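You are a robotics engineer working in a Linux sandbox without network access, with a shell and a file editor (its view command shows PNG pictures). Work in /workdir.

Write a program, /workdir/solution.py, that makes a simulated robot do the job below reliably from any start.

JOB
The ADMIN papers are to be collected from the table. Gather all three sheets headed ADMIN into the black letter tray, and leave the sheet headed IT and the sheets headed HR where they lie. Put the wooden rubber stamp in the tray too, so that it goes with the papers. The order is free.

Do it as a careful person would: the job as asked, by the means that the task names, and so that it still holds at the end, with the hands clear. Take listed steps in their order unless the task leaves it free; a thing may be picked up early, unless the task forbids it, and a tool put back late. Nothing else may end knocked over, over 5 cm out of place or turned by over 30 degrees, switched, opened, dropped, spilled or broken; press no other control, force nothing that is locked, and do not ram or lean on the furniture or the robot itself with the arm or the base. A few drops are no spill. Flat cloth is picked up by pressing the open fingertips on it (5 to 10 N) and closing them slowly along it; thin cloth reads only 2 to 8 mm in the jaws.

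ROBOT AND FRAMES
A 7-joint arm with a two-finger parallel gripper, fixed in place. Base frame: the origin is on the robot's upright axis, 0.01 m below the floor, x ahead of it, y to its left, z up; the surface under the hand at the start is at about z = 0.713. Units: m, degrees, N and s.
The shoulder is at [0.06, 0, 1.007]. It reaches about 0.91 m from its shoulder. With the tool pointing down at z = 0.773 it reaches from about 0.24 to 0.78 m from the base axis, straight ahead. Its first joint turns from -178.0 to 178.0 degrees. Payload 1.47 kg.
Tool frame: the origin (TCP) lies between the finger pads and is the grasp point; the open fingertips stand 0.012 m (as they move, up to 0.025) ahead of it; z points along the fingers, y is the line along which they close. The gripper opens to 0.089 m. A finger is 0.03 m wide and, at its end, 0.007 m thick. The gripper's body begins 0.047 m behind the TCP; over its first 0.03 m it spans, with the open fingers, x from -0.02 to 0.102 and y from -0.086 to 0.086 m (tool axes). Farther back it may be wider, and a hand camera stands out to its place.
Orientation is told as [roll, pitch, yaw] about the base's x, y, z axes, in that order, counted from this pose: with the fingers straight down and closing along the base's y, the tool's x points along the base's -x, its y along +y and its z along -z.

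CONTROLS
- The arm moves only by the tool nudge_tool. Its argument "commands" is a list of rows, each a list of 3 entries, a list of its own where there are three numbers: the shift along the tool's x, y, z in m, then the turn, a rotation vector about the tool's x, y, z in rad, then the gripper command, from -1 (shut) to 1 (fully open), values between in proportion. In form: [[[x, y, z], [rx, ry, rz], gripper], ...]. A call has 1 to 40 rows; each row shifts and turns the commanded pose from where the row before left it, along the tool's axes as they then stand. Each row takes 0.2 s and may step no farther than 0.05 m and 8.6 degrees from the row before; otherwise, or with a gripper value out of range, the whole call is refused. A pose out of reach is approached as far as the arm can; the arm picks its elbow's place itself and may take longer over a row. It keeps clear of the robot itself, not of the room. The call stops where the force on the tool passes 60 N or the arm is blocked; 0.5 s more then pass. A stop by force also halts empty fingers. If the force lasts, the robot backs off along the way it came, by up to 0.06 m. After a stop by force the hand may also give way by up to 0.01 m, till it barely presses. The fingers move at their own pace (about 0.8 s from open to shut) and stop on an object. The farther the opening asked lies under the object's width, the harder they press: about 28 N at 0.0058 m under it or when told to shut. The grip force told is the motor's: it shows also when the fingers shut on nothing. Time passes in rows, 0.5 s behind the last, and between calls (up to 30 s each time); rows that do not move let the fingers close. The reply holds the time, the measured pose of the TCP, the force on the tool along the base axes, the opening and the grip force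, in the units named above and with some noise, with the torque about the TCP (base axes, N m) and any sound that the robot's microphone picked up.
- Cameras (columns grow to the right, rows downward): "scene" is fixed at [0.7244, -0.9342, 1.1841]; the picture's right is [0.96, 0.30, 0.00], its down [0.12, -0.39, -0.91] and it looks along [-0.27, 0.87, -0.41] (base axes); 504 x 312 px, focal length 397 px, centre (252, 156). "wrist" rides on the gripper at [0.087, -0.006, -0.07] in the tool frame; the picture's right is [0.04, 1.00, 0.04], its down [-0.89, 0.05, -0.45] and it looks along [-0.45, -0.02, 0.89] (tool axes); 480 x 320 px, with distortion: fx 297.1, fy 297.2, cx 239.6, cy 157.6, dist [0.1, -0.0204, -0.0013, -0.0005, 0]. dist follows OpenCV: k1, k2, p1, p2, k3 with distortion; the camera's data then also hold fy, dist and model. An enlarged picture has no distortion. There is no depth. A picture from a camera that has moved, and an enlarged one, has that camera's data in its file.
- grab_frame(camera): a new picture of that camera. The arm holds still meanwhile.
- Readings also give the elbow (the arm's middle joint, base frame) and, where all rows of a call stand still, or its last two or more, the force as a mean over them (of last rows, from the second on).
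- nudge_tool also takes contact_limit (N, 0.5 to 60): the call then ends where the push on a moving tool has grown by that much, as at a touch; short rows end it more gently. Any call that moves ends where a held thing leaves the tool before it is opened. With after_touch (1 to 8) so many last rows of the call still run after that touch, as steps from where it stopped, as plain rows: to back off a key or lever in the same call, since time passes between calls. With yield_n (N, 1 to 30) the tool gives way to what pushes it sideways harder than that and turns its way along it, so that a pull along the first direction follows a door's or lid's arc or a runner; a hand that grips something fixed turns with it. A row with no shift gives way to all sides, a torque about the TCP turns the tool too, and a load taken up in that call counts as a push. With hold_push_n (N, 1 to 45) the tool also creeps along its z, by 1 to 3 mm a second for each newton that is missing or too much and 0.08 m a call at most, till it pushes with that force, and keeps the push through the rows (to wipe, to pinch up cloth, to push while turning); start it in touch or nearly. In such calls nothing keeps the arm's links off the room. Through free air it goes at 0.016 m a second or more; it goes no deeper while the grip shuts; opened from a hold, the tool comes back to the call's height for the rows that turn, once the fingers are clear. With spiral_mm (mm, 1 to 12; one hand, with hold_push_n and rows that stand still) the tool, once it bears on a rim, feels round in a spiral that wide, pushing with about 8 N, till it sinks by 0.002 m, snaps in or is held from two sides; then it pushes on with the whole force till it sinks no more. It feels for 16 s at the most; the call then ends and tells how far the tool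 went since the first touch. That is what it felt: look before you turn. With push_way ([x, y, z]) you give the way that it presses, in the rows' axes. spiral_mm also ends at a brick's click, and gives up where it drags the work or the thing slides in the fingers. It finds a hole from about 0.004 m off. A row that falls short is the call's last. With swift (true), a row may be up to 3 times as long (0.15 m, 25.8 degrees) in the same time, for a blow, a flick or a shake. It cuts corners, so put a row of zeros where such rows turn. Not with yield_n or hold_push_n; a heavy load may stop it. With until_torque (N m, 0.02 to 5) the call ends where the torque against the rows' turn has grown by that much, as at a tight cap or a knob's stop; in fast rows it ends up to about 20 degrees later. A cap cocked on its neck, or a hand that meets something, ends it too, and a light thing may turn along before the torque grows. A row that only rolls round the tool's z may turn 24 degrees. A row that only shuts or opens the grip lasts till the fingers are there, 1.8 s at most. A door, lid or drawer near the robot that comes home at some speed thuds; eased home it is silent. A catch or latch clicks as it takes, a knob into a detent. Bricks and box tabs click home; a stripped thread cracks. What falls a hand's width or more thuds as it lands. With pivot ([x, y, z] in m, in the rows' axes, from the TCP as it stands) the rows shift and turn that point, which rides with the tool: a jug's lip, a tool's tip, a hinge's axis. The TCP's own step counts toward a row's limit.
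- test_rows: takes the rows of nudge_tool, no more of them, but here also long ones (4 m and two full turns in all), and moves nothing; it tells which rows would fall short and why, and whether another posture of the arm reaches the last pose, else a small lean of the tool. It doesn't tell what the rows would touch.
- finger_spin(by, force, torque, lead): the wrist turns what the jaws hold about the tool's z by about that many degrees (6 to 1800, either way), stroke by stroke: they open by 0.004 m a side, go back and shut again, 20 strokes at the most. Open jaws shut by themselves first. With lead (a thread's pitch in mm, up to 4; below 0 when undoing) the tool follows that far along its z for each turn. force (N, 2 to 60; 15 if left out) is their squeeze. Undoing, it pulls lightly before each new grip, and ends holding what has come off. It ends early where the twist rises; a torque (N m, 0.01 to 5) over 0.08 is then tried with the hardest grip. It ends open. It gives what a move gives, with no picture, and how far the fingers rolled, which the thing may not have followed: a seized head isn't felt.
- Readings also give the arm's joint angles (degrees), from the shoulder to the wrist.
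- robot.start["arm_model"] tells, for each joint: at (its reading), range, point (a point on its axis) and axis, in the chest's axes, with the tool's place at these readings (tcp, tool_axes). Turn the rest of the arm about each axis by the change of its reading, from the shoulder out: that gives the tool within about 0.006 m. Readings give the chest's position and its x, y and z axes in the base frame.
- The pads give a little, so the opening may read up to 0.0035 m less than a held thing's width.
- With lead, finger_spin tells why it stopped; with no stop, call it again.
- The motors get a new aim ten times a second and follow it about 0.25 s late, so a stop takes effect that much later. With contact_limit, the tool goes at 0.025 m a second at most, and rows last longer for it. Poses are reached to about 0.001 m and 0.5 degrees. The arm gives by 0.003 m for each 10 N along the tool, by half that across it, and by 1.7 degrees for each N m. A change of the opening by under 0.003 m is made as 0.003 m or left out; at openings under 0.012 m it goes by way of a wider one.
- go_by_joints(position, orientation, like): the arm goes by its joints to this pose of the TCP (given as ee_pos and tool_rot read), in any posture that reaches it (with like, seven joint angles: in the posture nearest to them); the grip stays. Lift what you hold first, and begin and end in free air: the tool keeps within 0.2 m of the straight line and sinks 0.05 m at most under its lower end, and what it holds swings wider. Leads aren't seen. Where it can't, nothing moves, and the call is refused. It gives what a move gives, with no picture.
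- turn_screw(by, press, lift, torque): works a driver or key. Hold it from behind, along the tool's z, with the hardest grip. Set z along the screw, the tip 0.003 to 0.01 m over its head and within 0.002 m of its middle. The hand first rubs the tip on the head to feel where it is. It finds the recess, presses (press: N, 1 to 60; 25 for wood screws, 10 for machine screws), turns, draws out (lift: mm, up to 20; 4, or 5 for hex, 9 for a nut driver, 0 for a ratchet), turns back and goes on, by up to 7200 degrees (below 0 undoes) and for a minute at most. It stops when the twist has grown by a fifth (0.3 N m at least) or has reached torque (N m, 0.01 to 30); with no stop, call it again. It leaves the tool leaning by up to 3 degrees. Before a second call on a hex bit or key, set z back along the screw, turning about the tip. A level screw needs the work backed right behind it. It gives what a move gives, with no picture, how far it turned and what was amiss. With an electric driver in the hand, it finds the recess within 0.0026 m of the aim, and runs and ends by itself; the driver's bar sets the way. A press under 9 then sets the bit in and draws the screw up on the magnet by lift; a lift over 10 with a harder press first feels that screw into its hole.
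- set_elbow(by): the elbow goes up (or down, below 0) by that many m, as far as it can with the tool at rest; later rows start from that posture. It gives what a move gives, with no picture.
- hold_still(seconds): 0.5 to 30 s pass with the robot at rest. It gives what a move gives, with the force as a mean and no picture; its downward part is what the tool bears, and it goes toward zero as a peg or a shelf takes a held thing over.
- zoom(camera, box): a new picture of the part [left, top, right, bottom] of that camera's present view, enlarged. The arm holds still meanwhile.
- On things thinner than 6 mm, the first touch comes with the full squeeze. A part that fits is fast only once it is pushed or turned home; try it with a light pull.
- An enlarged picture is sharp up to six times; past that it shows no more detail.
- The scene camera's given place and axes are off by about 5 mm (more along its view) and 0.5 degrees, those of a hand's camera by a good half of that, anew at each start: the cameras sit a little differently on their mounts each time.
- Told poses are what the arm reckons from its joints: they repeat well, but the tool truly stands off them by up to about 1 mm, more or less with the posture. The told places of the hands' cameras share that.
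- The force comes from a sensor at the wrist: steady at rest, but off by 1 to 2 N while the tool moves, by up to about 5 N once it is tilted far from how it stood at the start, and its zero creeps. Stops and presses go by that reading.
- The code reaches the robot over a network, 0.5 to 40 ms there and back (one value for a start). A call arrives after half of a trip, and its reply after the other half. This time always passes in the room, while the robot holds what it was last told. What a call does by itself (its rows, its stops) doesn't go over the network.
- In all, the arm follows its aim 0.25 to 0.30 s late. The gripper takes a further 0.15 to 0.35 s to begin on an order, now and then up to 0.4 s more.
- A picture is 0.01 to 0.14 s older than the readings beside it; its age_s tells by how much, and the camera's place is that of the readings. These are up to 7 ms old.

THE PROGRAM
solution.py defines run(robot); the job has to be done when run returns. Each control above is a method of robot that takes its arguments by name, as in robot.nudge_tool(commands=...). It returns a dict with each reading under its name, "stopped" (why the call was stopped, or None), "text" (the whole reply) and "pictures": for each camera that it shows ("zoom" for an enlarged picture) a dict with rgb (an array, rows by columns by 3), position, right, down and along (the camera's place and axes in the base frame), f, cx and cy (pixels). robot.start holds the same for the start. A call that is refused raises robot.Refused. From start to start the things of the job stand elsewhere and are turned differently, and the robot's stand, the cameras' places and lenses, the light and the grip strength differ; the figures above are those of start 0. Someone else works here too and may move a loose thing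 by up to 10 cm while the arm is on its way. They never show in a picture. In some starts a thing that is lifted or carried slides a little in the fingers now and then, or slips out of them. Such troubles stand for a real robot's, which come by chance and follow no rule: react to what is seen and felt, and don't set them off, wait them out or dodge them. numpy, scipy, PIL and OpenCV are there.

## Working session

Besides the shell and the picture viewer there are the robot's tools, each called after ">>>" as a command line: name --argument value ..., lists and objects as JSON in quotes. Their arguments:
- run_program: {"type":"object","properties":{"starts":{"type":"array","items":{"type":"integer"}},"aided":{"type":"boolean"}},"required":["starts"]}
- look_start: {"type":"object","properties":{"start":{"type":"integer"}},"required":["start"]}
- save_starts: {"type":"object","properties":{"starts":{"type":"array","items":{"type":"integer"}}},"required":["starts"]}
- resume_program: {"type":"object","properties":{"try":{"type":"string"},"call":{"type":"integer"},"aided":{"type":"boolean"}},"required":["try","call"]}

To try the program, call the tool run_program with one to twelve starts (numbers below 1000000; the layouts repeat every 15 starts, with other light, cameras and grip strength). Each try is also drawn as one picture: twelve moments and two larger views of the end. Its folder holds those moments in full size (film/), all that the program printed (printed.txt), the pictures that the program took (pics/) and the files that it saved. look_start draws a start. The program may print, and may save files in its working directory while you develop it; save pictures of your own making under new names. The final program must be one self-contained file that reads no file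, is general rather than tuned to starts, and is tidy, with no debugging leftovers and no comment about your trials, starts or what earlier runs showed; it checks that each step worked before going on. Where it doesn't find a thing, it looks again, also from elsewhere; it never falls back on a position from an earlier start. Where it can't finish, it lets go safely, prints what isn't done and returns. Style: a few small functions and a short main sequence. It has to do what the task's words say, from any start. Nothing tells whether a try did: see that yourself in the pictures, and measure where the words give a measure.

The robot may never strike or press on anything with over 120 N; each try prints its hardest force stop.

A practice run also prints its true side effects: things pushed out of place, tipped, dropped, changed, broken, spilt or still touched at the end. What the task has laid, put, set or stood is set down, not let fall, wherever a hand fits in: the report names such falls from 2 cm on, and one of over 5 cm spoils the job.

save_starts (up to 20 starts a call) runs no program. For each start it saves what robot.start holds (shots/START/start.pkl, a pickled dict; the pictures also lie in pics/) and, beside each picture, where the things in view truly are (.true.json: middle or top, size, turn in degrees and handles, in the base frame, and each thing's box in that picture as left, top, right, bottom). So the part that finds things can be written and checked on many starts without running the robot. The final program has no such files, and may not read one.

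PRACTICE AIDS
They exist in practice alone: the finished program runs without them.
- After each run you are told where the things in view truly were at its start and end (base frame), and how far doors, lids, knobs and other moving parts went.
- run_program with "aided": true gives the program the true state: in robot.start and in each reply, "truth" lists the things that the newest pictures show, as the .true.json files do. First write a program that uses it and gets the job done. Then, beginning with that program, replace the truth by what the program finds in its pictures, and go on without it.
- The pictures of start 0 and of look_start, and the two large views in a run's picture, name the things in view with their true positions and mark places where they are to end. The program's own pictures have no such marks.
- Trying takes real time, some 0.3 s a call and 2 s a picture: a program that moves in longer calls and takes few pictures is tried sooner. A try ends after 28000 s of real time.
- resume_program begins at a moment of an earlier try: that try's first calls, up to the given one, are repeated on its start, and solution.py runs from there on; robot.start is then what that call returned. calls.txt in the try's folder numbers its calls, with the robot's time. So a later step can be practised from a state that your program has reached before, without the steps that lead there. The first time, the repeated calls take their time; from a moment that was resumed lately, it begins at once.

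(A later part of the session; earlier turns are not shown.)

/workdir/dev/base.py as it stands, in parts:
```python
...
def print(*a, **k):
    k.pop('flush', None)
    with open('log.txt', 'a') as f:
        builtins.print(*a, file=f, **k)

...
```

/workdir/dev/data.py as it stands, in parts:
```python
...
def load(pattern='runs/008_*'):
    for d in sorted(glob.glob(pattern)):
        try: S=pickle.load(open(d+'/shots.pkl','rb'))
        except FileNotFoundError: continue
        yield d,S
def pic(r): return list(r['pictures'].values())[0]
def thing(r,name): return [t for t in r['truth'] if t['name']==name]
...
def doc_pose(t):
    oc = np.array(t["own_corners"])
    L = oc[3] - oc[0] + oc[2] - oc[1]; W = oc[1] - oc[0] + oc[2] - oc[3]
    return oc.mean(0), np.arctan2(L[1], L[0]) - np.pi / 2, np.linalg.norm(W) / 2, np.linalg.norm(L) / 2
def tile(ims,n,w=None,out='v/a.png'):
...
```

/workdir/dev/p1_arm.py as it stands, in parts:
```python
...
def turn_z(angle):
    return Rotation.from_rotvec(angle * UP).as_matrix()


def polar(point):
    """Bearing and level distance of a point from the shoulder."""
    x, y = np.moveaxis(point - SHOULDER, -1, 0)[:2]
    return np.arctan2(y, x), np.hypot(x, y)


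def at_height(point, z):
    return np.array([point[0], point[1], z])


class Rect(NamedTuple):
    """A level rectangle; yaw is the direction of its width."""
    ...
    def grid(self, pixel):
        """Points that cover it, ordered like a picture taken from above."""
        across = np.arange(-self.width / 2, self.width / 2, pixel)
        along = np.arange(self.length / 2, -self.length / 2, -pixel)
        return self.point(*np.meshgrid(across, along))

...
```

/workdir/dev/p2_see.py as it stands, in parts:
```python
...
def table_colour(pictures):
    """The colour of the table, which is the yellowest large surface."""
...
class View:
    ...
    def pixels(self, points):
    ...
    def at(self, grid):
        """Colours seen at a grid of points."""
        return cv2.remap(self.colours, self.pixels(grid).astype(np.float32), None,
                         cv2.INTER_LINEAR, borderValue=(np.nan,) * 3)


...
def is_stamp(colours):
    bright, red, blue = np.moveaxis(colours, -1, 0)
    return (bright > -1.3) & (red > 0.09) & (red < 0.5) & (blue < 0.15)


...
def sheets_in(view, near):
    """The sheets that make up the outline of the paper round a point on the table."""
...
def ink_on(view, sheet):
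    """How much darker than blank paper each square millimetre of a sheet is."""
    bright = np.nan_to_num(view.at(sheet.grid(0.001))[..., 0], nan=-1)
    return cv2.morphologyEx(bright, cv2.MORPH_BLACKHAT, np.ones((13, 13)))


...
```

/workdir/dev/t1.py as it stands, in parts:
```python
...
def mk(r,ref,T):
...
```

View /workdir/v/a.png

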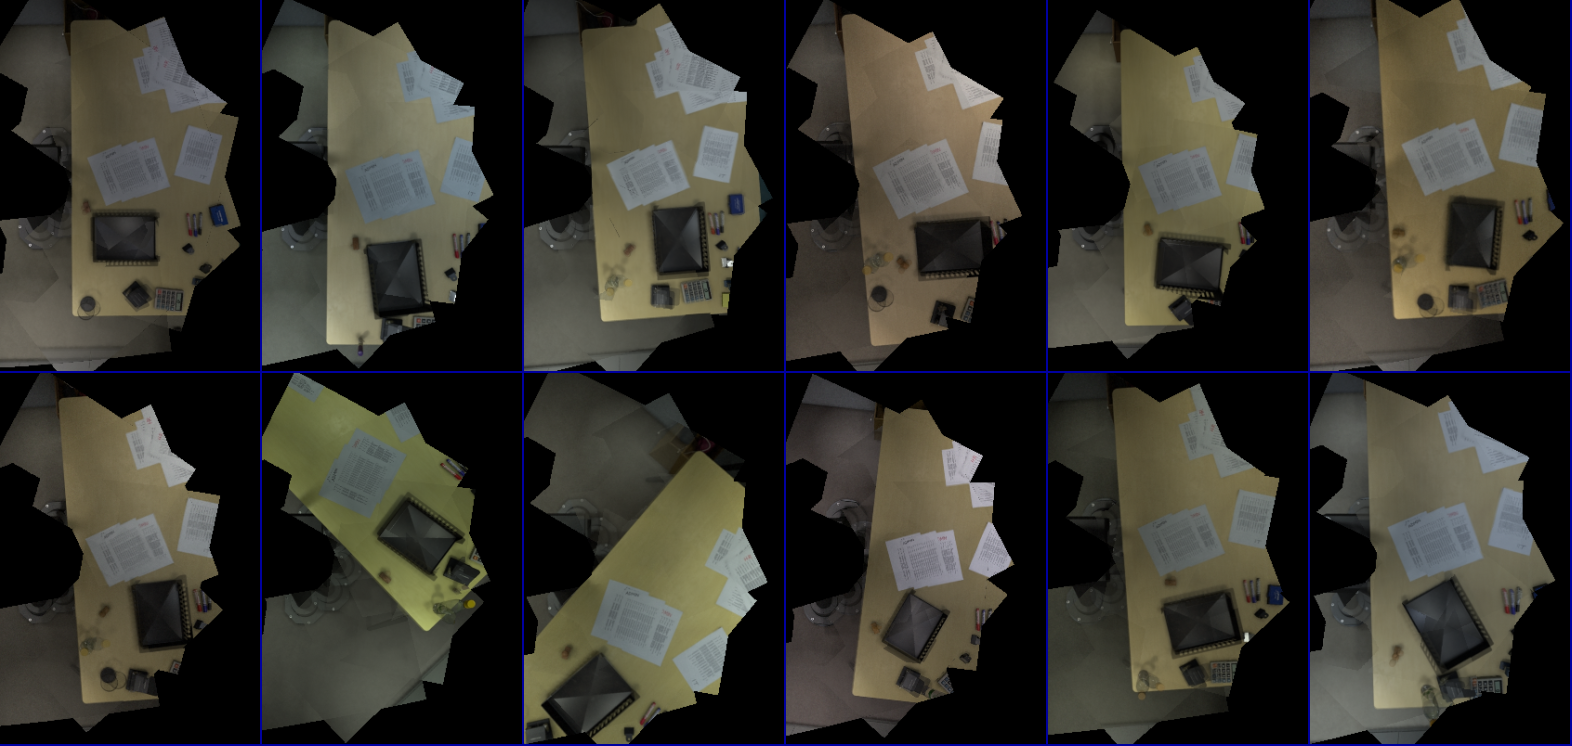

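```bash
cd /workdir && cat > dev/v2.py <<'E'
import sys; sys.path.insert(0,'dev')
from t1 import *
ims=[]
for d,S in load():
    T=S[0][1]
    sv=[r for t,r in S if t=='survey']; ref=table_colour([pic(r) for r in sv])
    st=thing(T,'rubber stamp')[0]; tz=st['foot_top_z'][0]
    r=[r for t,r in S if t=='stamp'][1]; v=mk(r,ref,T)
    area=Rect(at_height(st['centre'],tz+0.02),0,0.14,0.14); g=area.grid(0.0007)
    im=cv2.remap(v.picture['rgb'],v.pixels(g).astype(np.float32),None,cv2.INTER_CUBIC)
    ims+=[np.clip(im*1.7,0,255).astype(np.uint8),is_stamp(v.at(g))*1.0]
    print(d,st['size'],np.round(np.array(st['handles'][0])-[*st['centre'][:2],tz],4),st['yaw'],np.round(v.position-at_height(st['centre'],tz),3))
tile(ims,8,190)
print(st)
ims=[]
for d,S in load('runs/007_*'):
    for t,r in S:
        if t in('stampnear','stampat','stampheld','held'): 
            if t=='held' and len(ims)%4: continue
            ims.append(pic(r)['rgb'])
tile(ims,4,380,'v/b.png')
E
python dev/v2.py
```

```text
runs/008_start15 [0.058, 0.03, 0.073] [0.  0.  0.1] 107.0 [0.  0.  0.4]
runs/008_start16 [0.064, 0.032, 0.08] [0.  0.  0.1] 94.0 [-0.  -0.   0.4]
runs/008_start18 [0.058, 0.029, 0.072] [0.  0.  0.1] -128.0 [-0.  -0.   0.4]
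runs/008_start19 [0.065, 0.033, 0.082] [0.  0.  0.1] 141.0 [0.  0.  0.4]
runs/008_start20 [0.058, 0.03, 0.073] [0.  0.  0.1] 115.0 [0.  0.  0.4]
runs/008_start21 [0.064, 0.033, 0.081] [0.  0.  0.1] -6.0 [-0.  -0.   0.4]
runs/008_start23 [0.06, 0.031, 0.076] [0.  0.  0.1] -131.0 [-0.  -0.   0.4]
runs/008_start24 [0.064, 0.032, 0.08] [0.  0.  0.1] 139.0 [0.  0.  0.4]
runs/008_start25 [0.067, 0.034, 0.084] [0.  0.  0.1] 69.0 [0.  0.  0.4]
runs/008_start26 [0.057, 0.029, 0.072] [0.  0.  0.1] -68.0 [-0.  -0.   0.4]
runs/008_start27 [0.06, 0.03, 0.075] [0.  0.  0.1] 175.0 [-0.  -0.   0.4]
runs/008_start28 [0.066, 0.034, 0.083] [0.  0.  0.1] 77.0 [0.  0.  0.4]
{'name': 'rubber stamp', 'centre': [0.319, -0.501, 0.842], 'size': [0.066, 0.034, 0.083], 'yaw': 77.0, 'tilt': 0, 'foot_top_z': [0.801, 0.884], 'handles': [[0.319, -0.501, 0.866]]}
```

View /workdir/v/a.png

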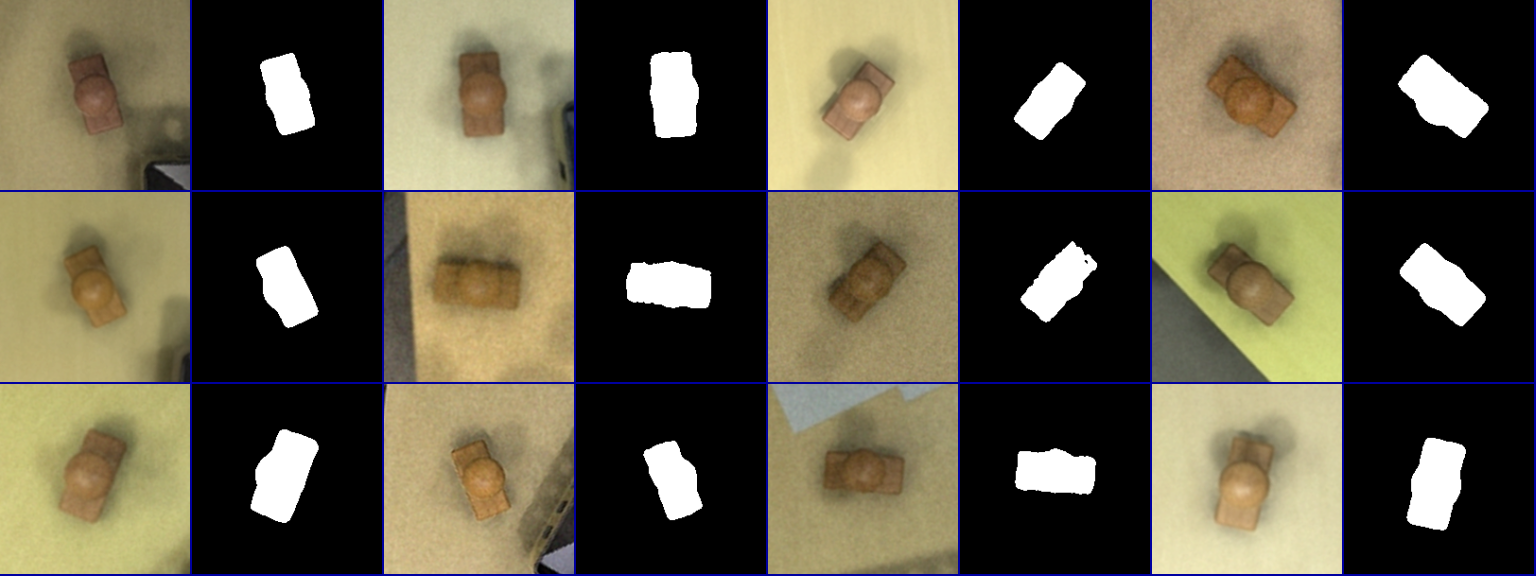

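View /workdir/v/b.png

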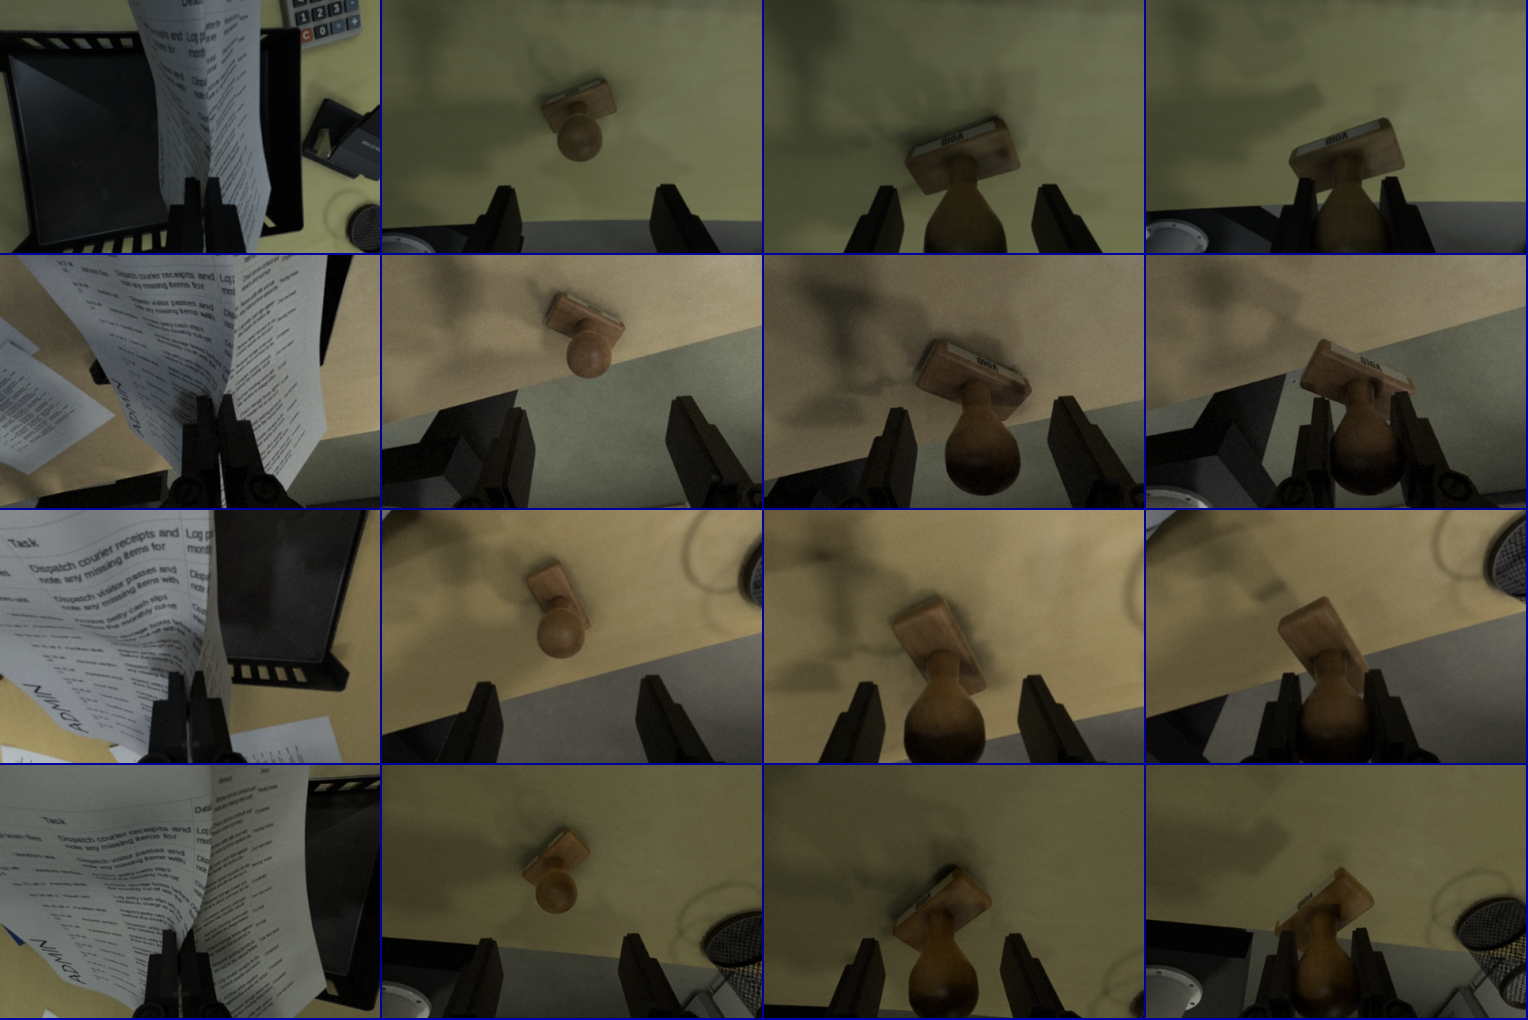

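```bash
cd /workdir && cat > dev/v3.py <<'E'
import sys; sys.path.insert(0,'dev')
from t1 import *
ims=[]
# headings of all three sheets, IT and HR
for d,S in load('runs/007_*'):
    T=S[0][1]
    sv=[r for t,r in S if t=='survey']; ref=table_colour([pic(r) for r in sv])
    docs=thing(T,'document')
    heads=[r for t,r in S if t=='head0']
    for k,r in zip((1,0,2),heads):
        c,y,w,l=doc_pose(docs[k]); v=mk(r,ref,T)
        ims.append(1-2*ink_on(v,Rect(c,y,w,l))[:70])
for d,S in load():
    T=S[0][1]; D=dict(S)
    sv=[r for t,r in S if t=='survey']; ref=table_colour([pic(r) for r in sv])
    v=mk(D['far'],ref,T); docs=thing(T,'document')
    far=np.array(docs[1]['centre'])+turn_z(doc_pose(docs[1])[1])@[0.42,0.1,0]
    sh=sheets_in(v,far)
    print(d,[(np.round(s.centre[:2]*100),round(s.width,3)) for s in sh])
    for s in sh:
        if polar(s.centre)[1]>0.72: ims.append(1-2*ink_on(v,s)[:70]);ims.append(1-2*ink_on(v,s)[::-1,::-1][:70])
tile(ims,6,250)
tile([pic(dict(S)['far'])['rgb'] for d,S in list(load())[:4]],2,None,'v/b.png')
E
python dev/v3.py
```

```text
runs/008_start15 [(array([92., 17.]), np.float64(0.198)), (array([88., 52.]), np.float64(0.199)), (array([99., 54.]), np.float64(0.199))]
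runs/008_start16 [(array([95.,  9.]), np.float64(0.214)), (array([92., 50.]), np.float64(0.216))]
runs/008_start18 [(array([88., 17.]), np.float64(0.197)), (array([82., 52.]), np.float64(0.196)), (array([93., 55.]), np.float64(0.196))]
runs/008_start19 [(array([98., 17.]), np.float64(0.22))]
runs/008_start20 [(array([93., 12.]), np.float64(0.198)), (array([89., 48.]), np.float64(0.198)), (array([125.,  23.]), np.float64(0.202)), (array([100.,  50.]), np.float64(0.199)), (array([74., 58.]), np.float64(0.199))]
runs/008_start21 [(array([100.,  27.]), np.float64(0.22)), (array([95., 69.]), np.float64(0.222))]
runs/008_start23 [(array([93., 16.]), np.float64(0.204)), (array([86., 53.]), np.float64(0.204)), (array([95., 55.]), np.float64(0.205))]
runs/008_start24 [(array([62., 81.]), np.float64(0.219)), (array([ 25., 105.]), np.float64(0.221))]
runs/008_start25 [(array([ 84., -55.]), np.float64(0.226)), (array([105., -15.]), np.float64(0.228))]
runs/008_start26 [(array([97.,  4.]), np.float64(0.195)), (array([98., 39.]), np.float64(0.195)), (array([68.,  1.]), np.float64(0.194)), (array([129.,   2.]), np.float64(0.199)), (array([109.,  40.]), np.float64(0.195))]
runs/008_start27 [(array([94., 21.]), np.float64(0.203)), (array([88., 58.]), np.float64(0.203)), (array([100.,  60.]), np.float64(0.204)), (array([72., 67.]), np.float64(0.203))]
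runs/008_start28 [(array([95., 21.]), np.float64(0.227)), (array([91., 64.]), np.float64(0.228)), (array([56., 15.]), np.float64(0.223))]
```

View /workdir/v/a.png

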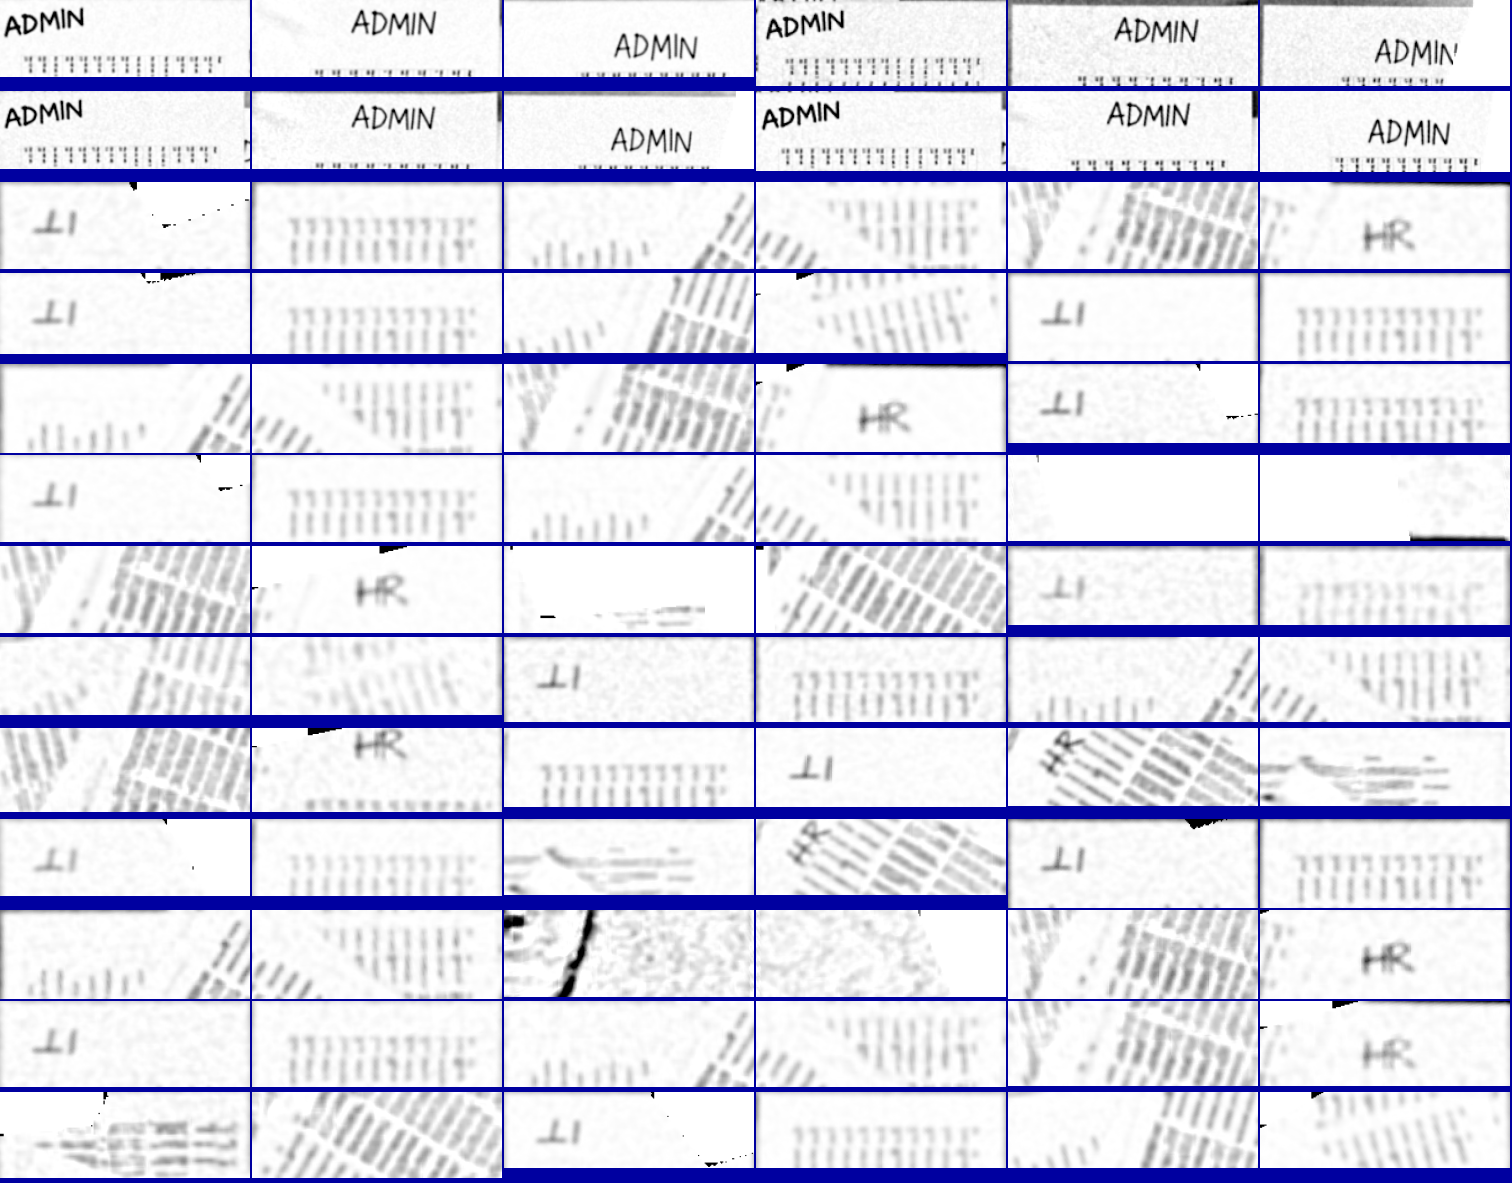

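View /workdir/v/b.png

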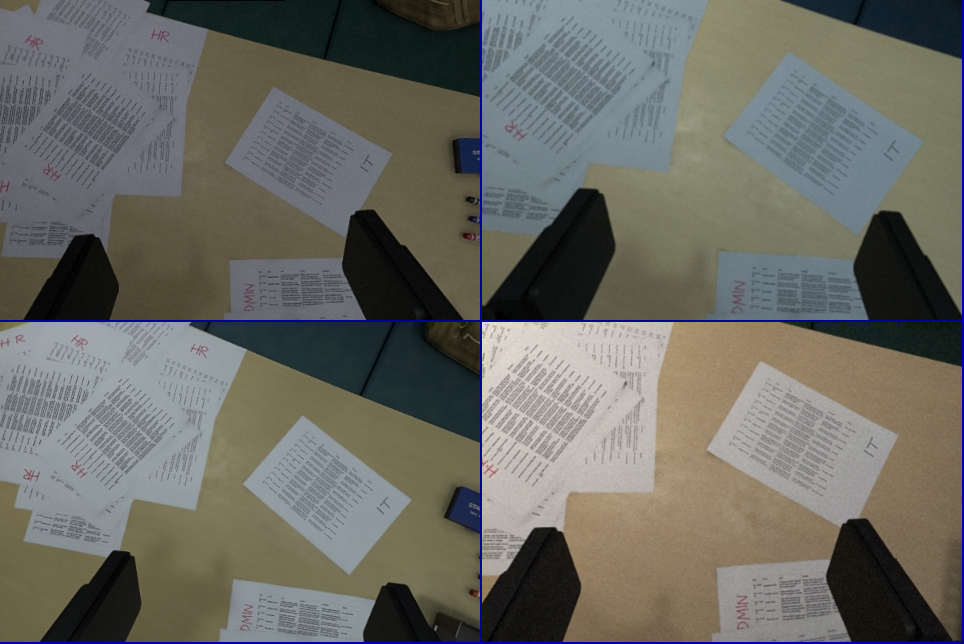

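```bash
cd /workdir && cat > dev/v4.py <<'E'
import sys,os; sys.path.insert(0,'dev')
from t1 import *
if not os.path.exists('v/inks.pkl'):
  pos=[];neg=[];raw=[]
  for d,S in load('runs/00[67]_*'):
    T=S[0][1]
    sv=[r for t,r in S if t=='survey']; ref=table_colour([pic(r) for r in sv])
    docs=thing(T,'document')
    heads=[r for t,r in S if t=='head0']
    for k,r in zip((1,0,2),heads):
        c,y,w,l=doc_pose(docs[k]); v=mk(r,ref,T)
        pos.append(ink_on(v,Rect(c,y,w,l)))
    for k,r in zip((1,0,2),[r for t,r in S if t=='pile']):
        c,y,w,l=doc_pose(docs[k]); v=mk(r,ref,T)
        raw.append(ink_on(v,Rect(c,y,w,l)))
  for d,S in load():
    T=S[0][1]; D=dict(S)
    sv=[r for t,r in S if t=='survey']; ref=table_colour([pic(r) for r in sv])
    v=mk(D['far'],ref,T); docs=thing(T,'document')
    pos.append(ink_on(mk(D['zoom'],ref,T),Rect(*doc_pose(docs[1]))))
    far=np.array(docs[1]['centre'])+turn_z(doc_pose(docs[1])[1])@[0.42,0.1,0]
    for s in sheets_in(v,far):
        if polar(s.centre)[1]>0.72: neg.append(ink_on(v,s))
  pickle.dump((pos,neg,raw),open('v/inks.pkl','wb'))
pos,neg,raw=pickle.load(open('v/inks.pkl','rb'))
np.set_printoptions(precision=2)
print(cv2.__version__)
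def score(ink,s1,s2,word='ADMIN'):
    f=lambda a: cv2.GaussianBlur(a,(0,0),s1)-cv2.GaussianBlur(a,(0,0),s2)
    im=cv2.putText(np.zeros((100,400),np.uint8),word,(10,80),cv2.FONT_HERSHEY_SIMPLEX,2.5,255,1)
    x,y,w,h=cv2.boundingRect(im); im=np.float32(im[y:y+h,x:x+w])
    ends=f(np.pad(np.hstack([ink[4:70],ink[:-4][::-1,::-1][:66]]),10))
    best=0
    for W,H,A in itertools.product(range(60,84,3),(16,20),range(-12,13,4)):
        t=f(ndimage.rotate(np.pad(cv2.resize(im,(W,H),interpolation=cv2.INTER_AREA),((9,9),(4,4))),A,reshape=False,order=1))
        best=max(best,cv2.matchTemplate(ends,t,cv2.TM_CCOEFF_NORMED).max())
    return best
for s1,s2 in((1.0,4),(1.5,5),(1.2,8),(2,8)):
    t0=time.time()
    print(s1,s2)
    for L in(pos,raw,neg): print(np.sort([score(i,s1,s2) for i in L])[[0,1,2,3,len(L)//2,-3,-2,-1]])
    print(time.time()-t0)
im=cv2.putText(np.zeros((100,400),np.uint8),'ADMIN',(10,80),cv2.FONT_HERSHEY_SIMPLEX,2.5,255,1);cv2.imwrite('v/c.png',im)
E
python dev/v4.py
```

```text
4.12.0
1.0 4
[0.62 0.63 0.65 0.65 1.   1.   1.   1.  ]
[0.28 0.31 0.57 0.57 0.62 1.   1.   1.  ]
[0.25 0.28 0.28 0.29 0.33 0.37 1.   1.  ]
6.855144262313843
1.5 5
[0.7  0.71 0.72 0.72 1.   1.   1.   1.  ]
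[0.38 0.41 0.66 0.66 0.7  1.   1.   1.  ]
[0.32 0.36 0.37 0.38 0.4  0.45 1.   1.  ]
6.489455699920654
1.2 8
[0.73 0.74 0.75 0.75 0.81 1.   1.   1.  ]
[0.41 0.46 0.68 0.68 0.72 0.76 1.   1.  ]
[0.37 0.37 0.38 0.38 0.42 0.46 0.47 1.  ]
6.712488889694214
2 8
[0.81 0.82 0.83 0.83 1.   1.   1.   1.  ]
[0.56 0.58 0.76 0.77 0.8  0.83 1.   1.  ]
[0.48 0.48 0.49 0.5  0.55 0.57 0.59 1.  ]
6.776916742324829
```

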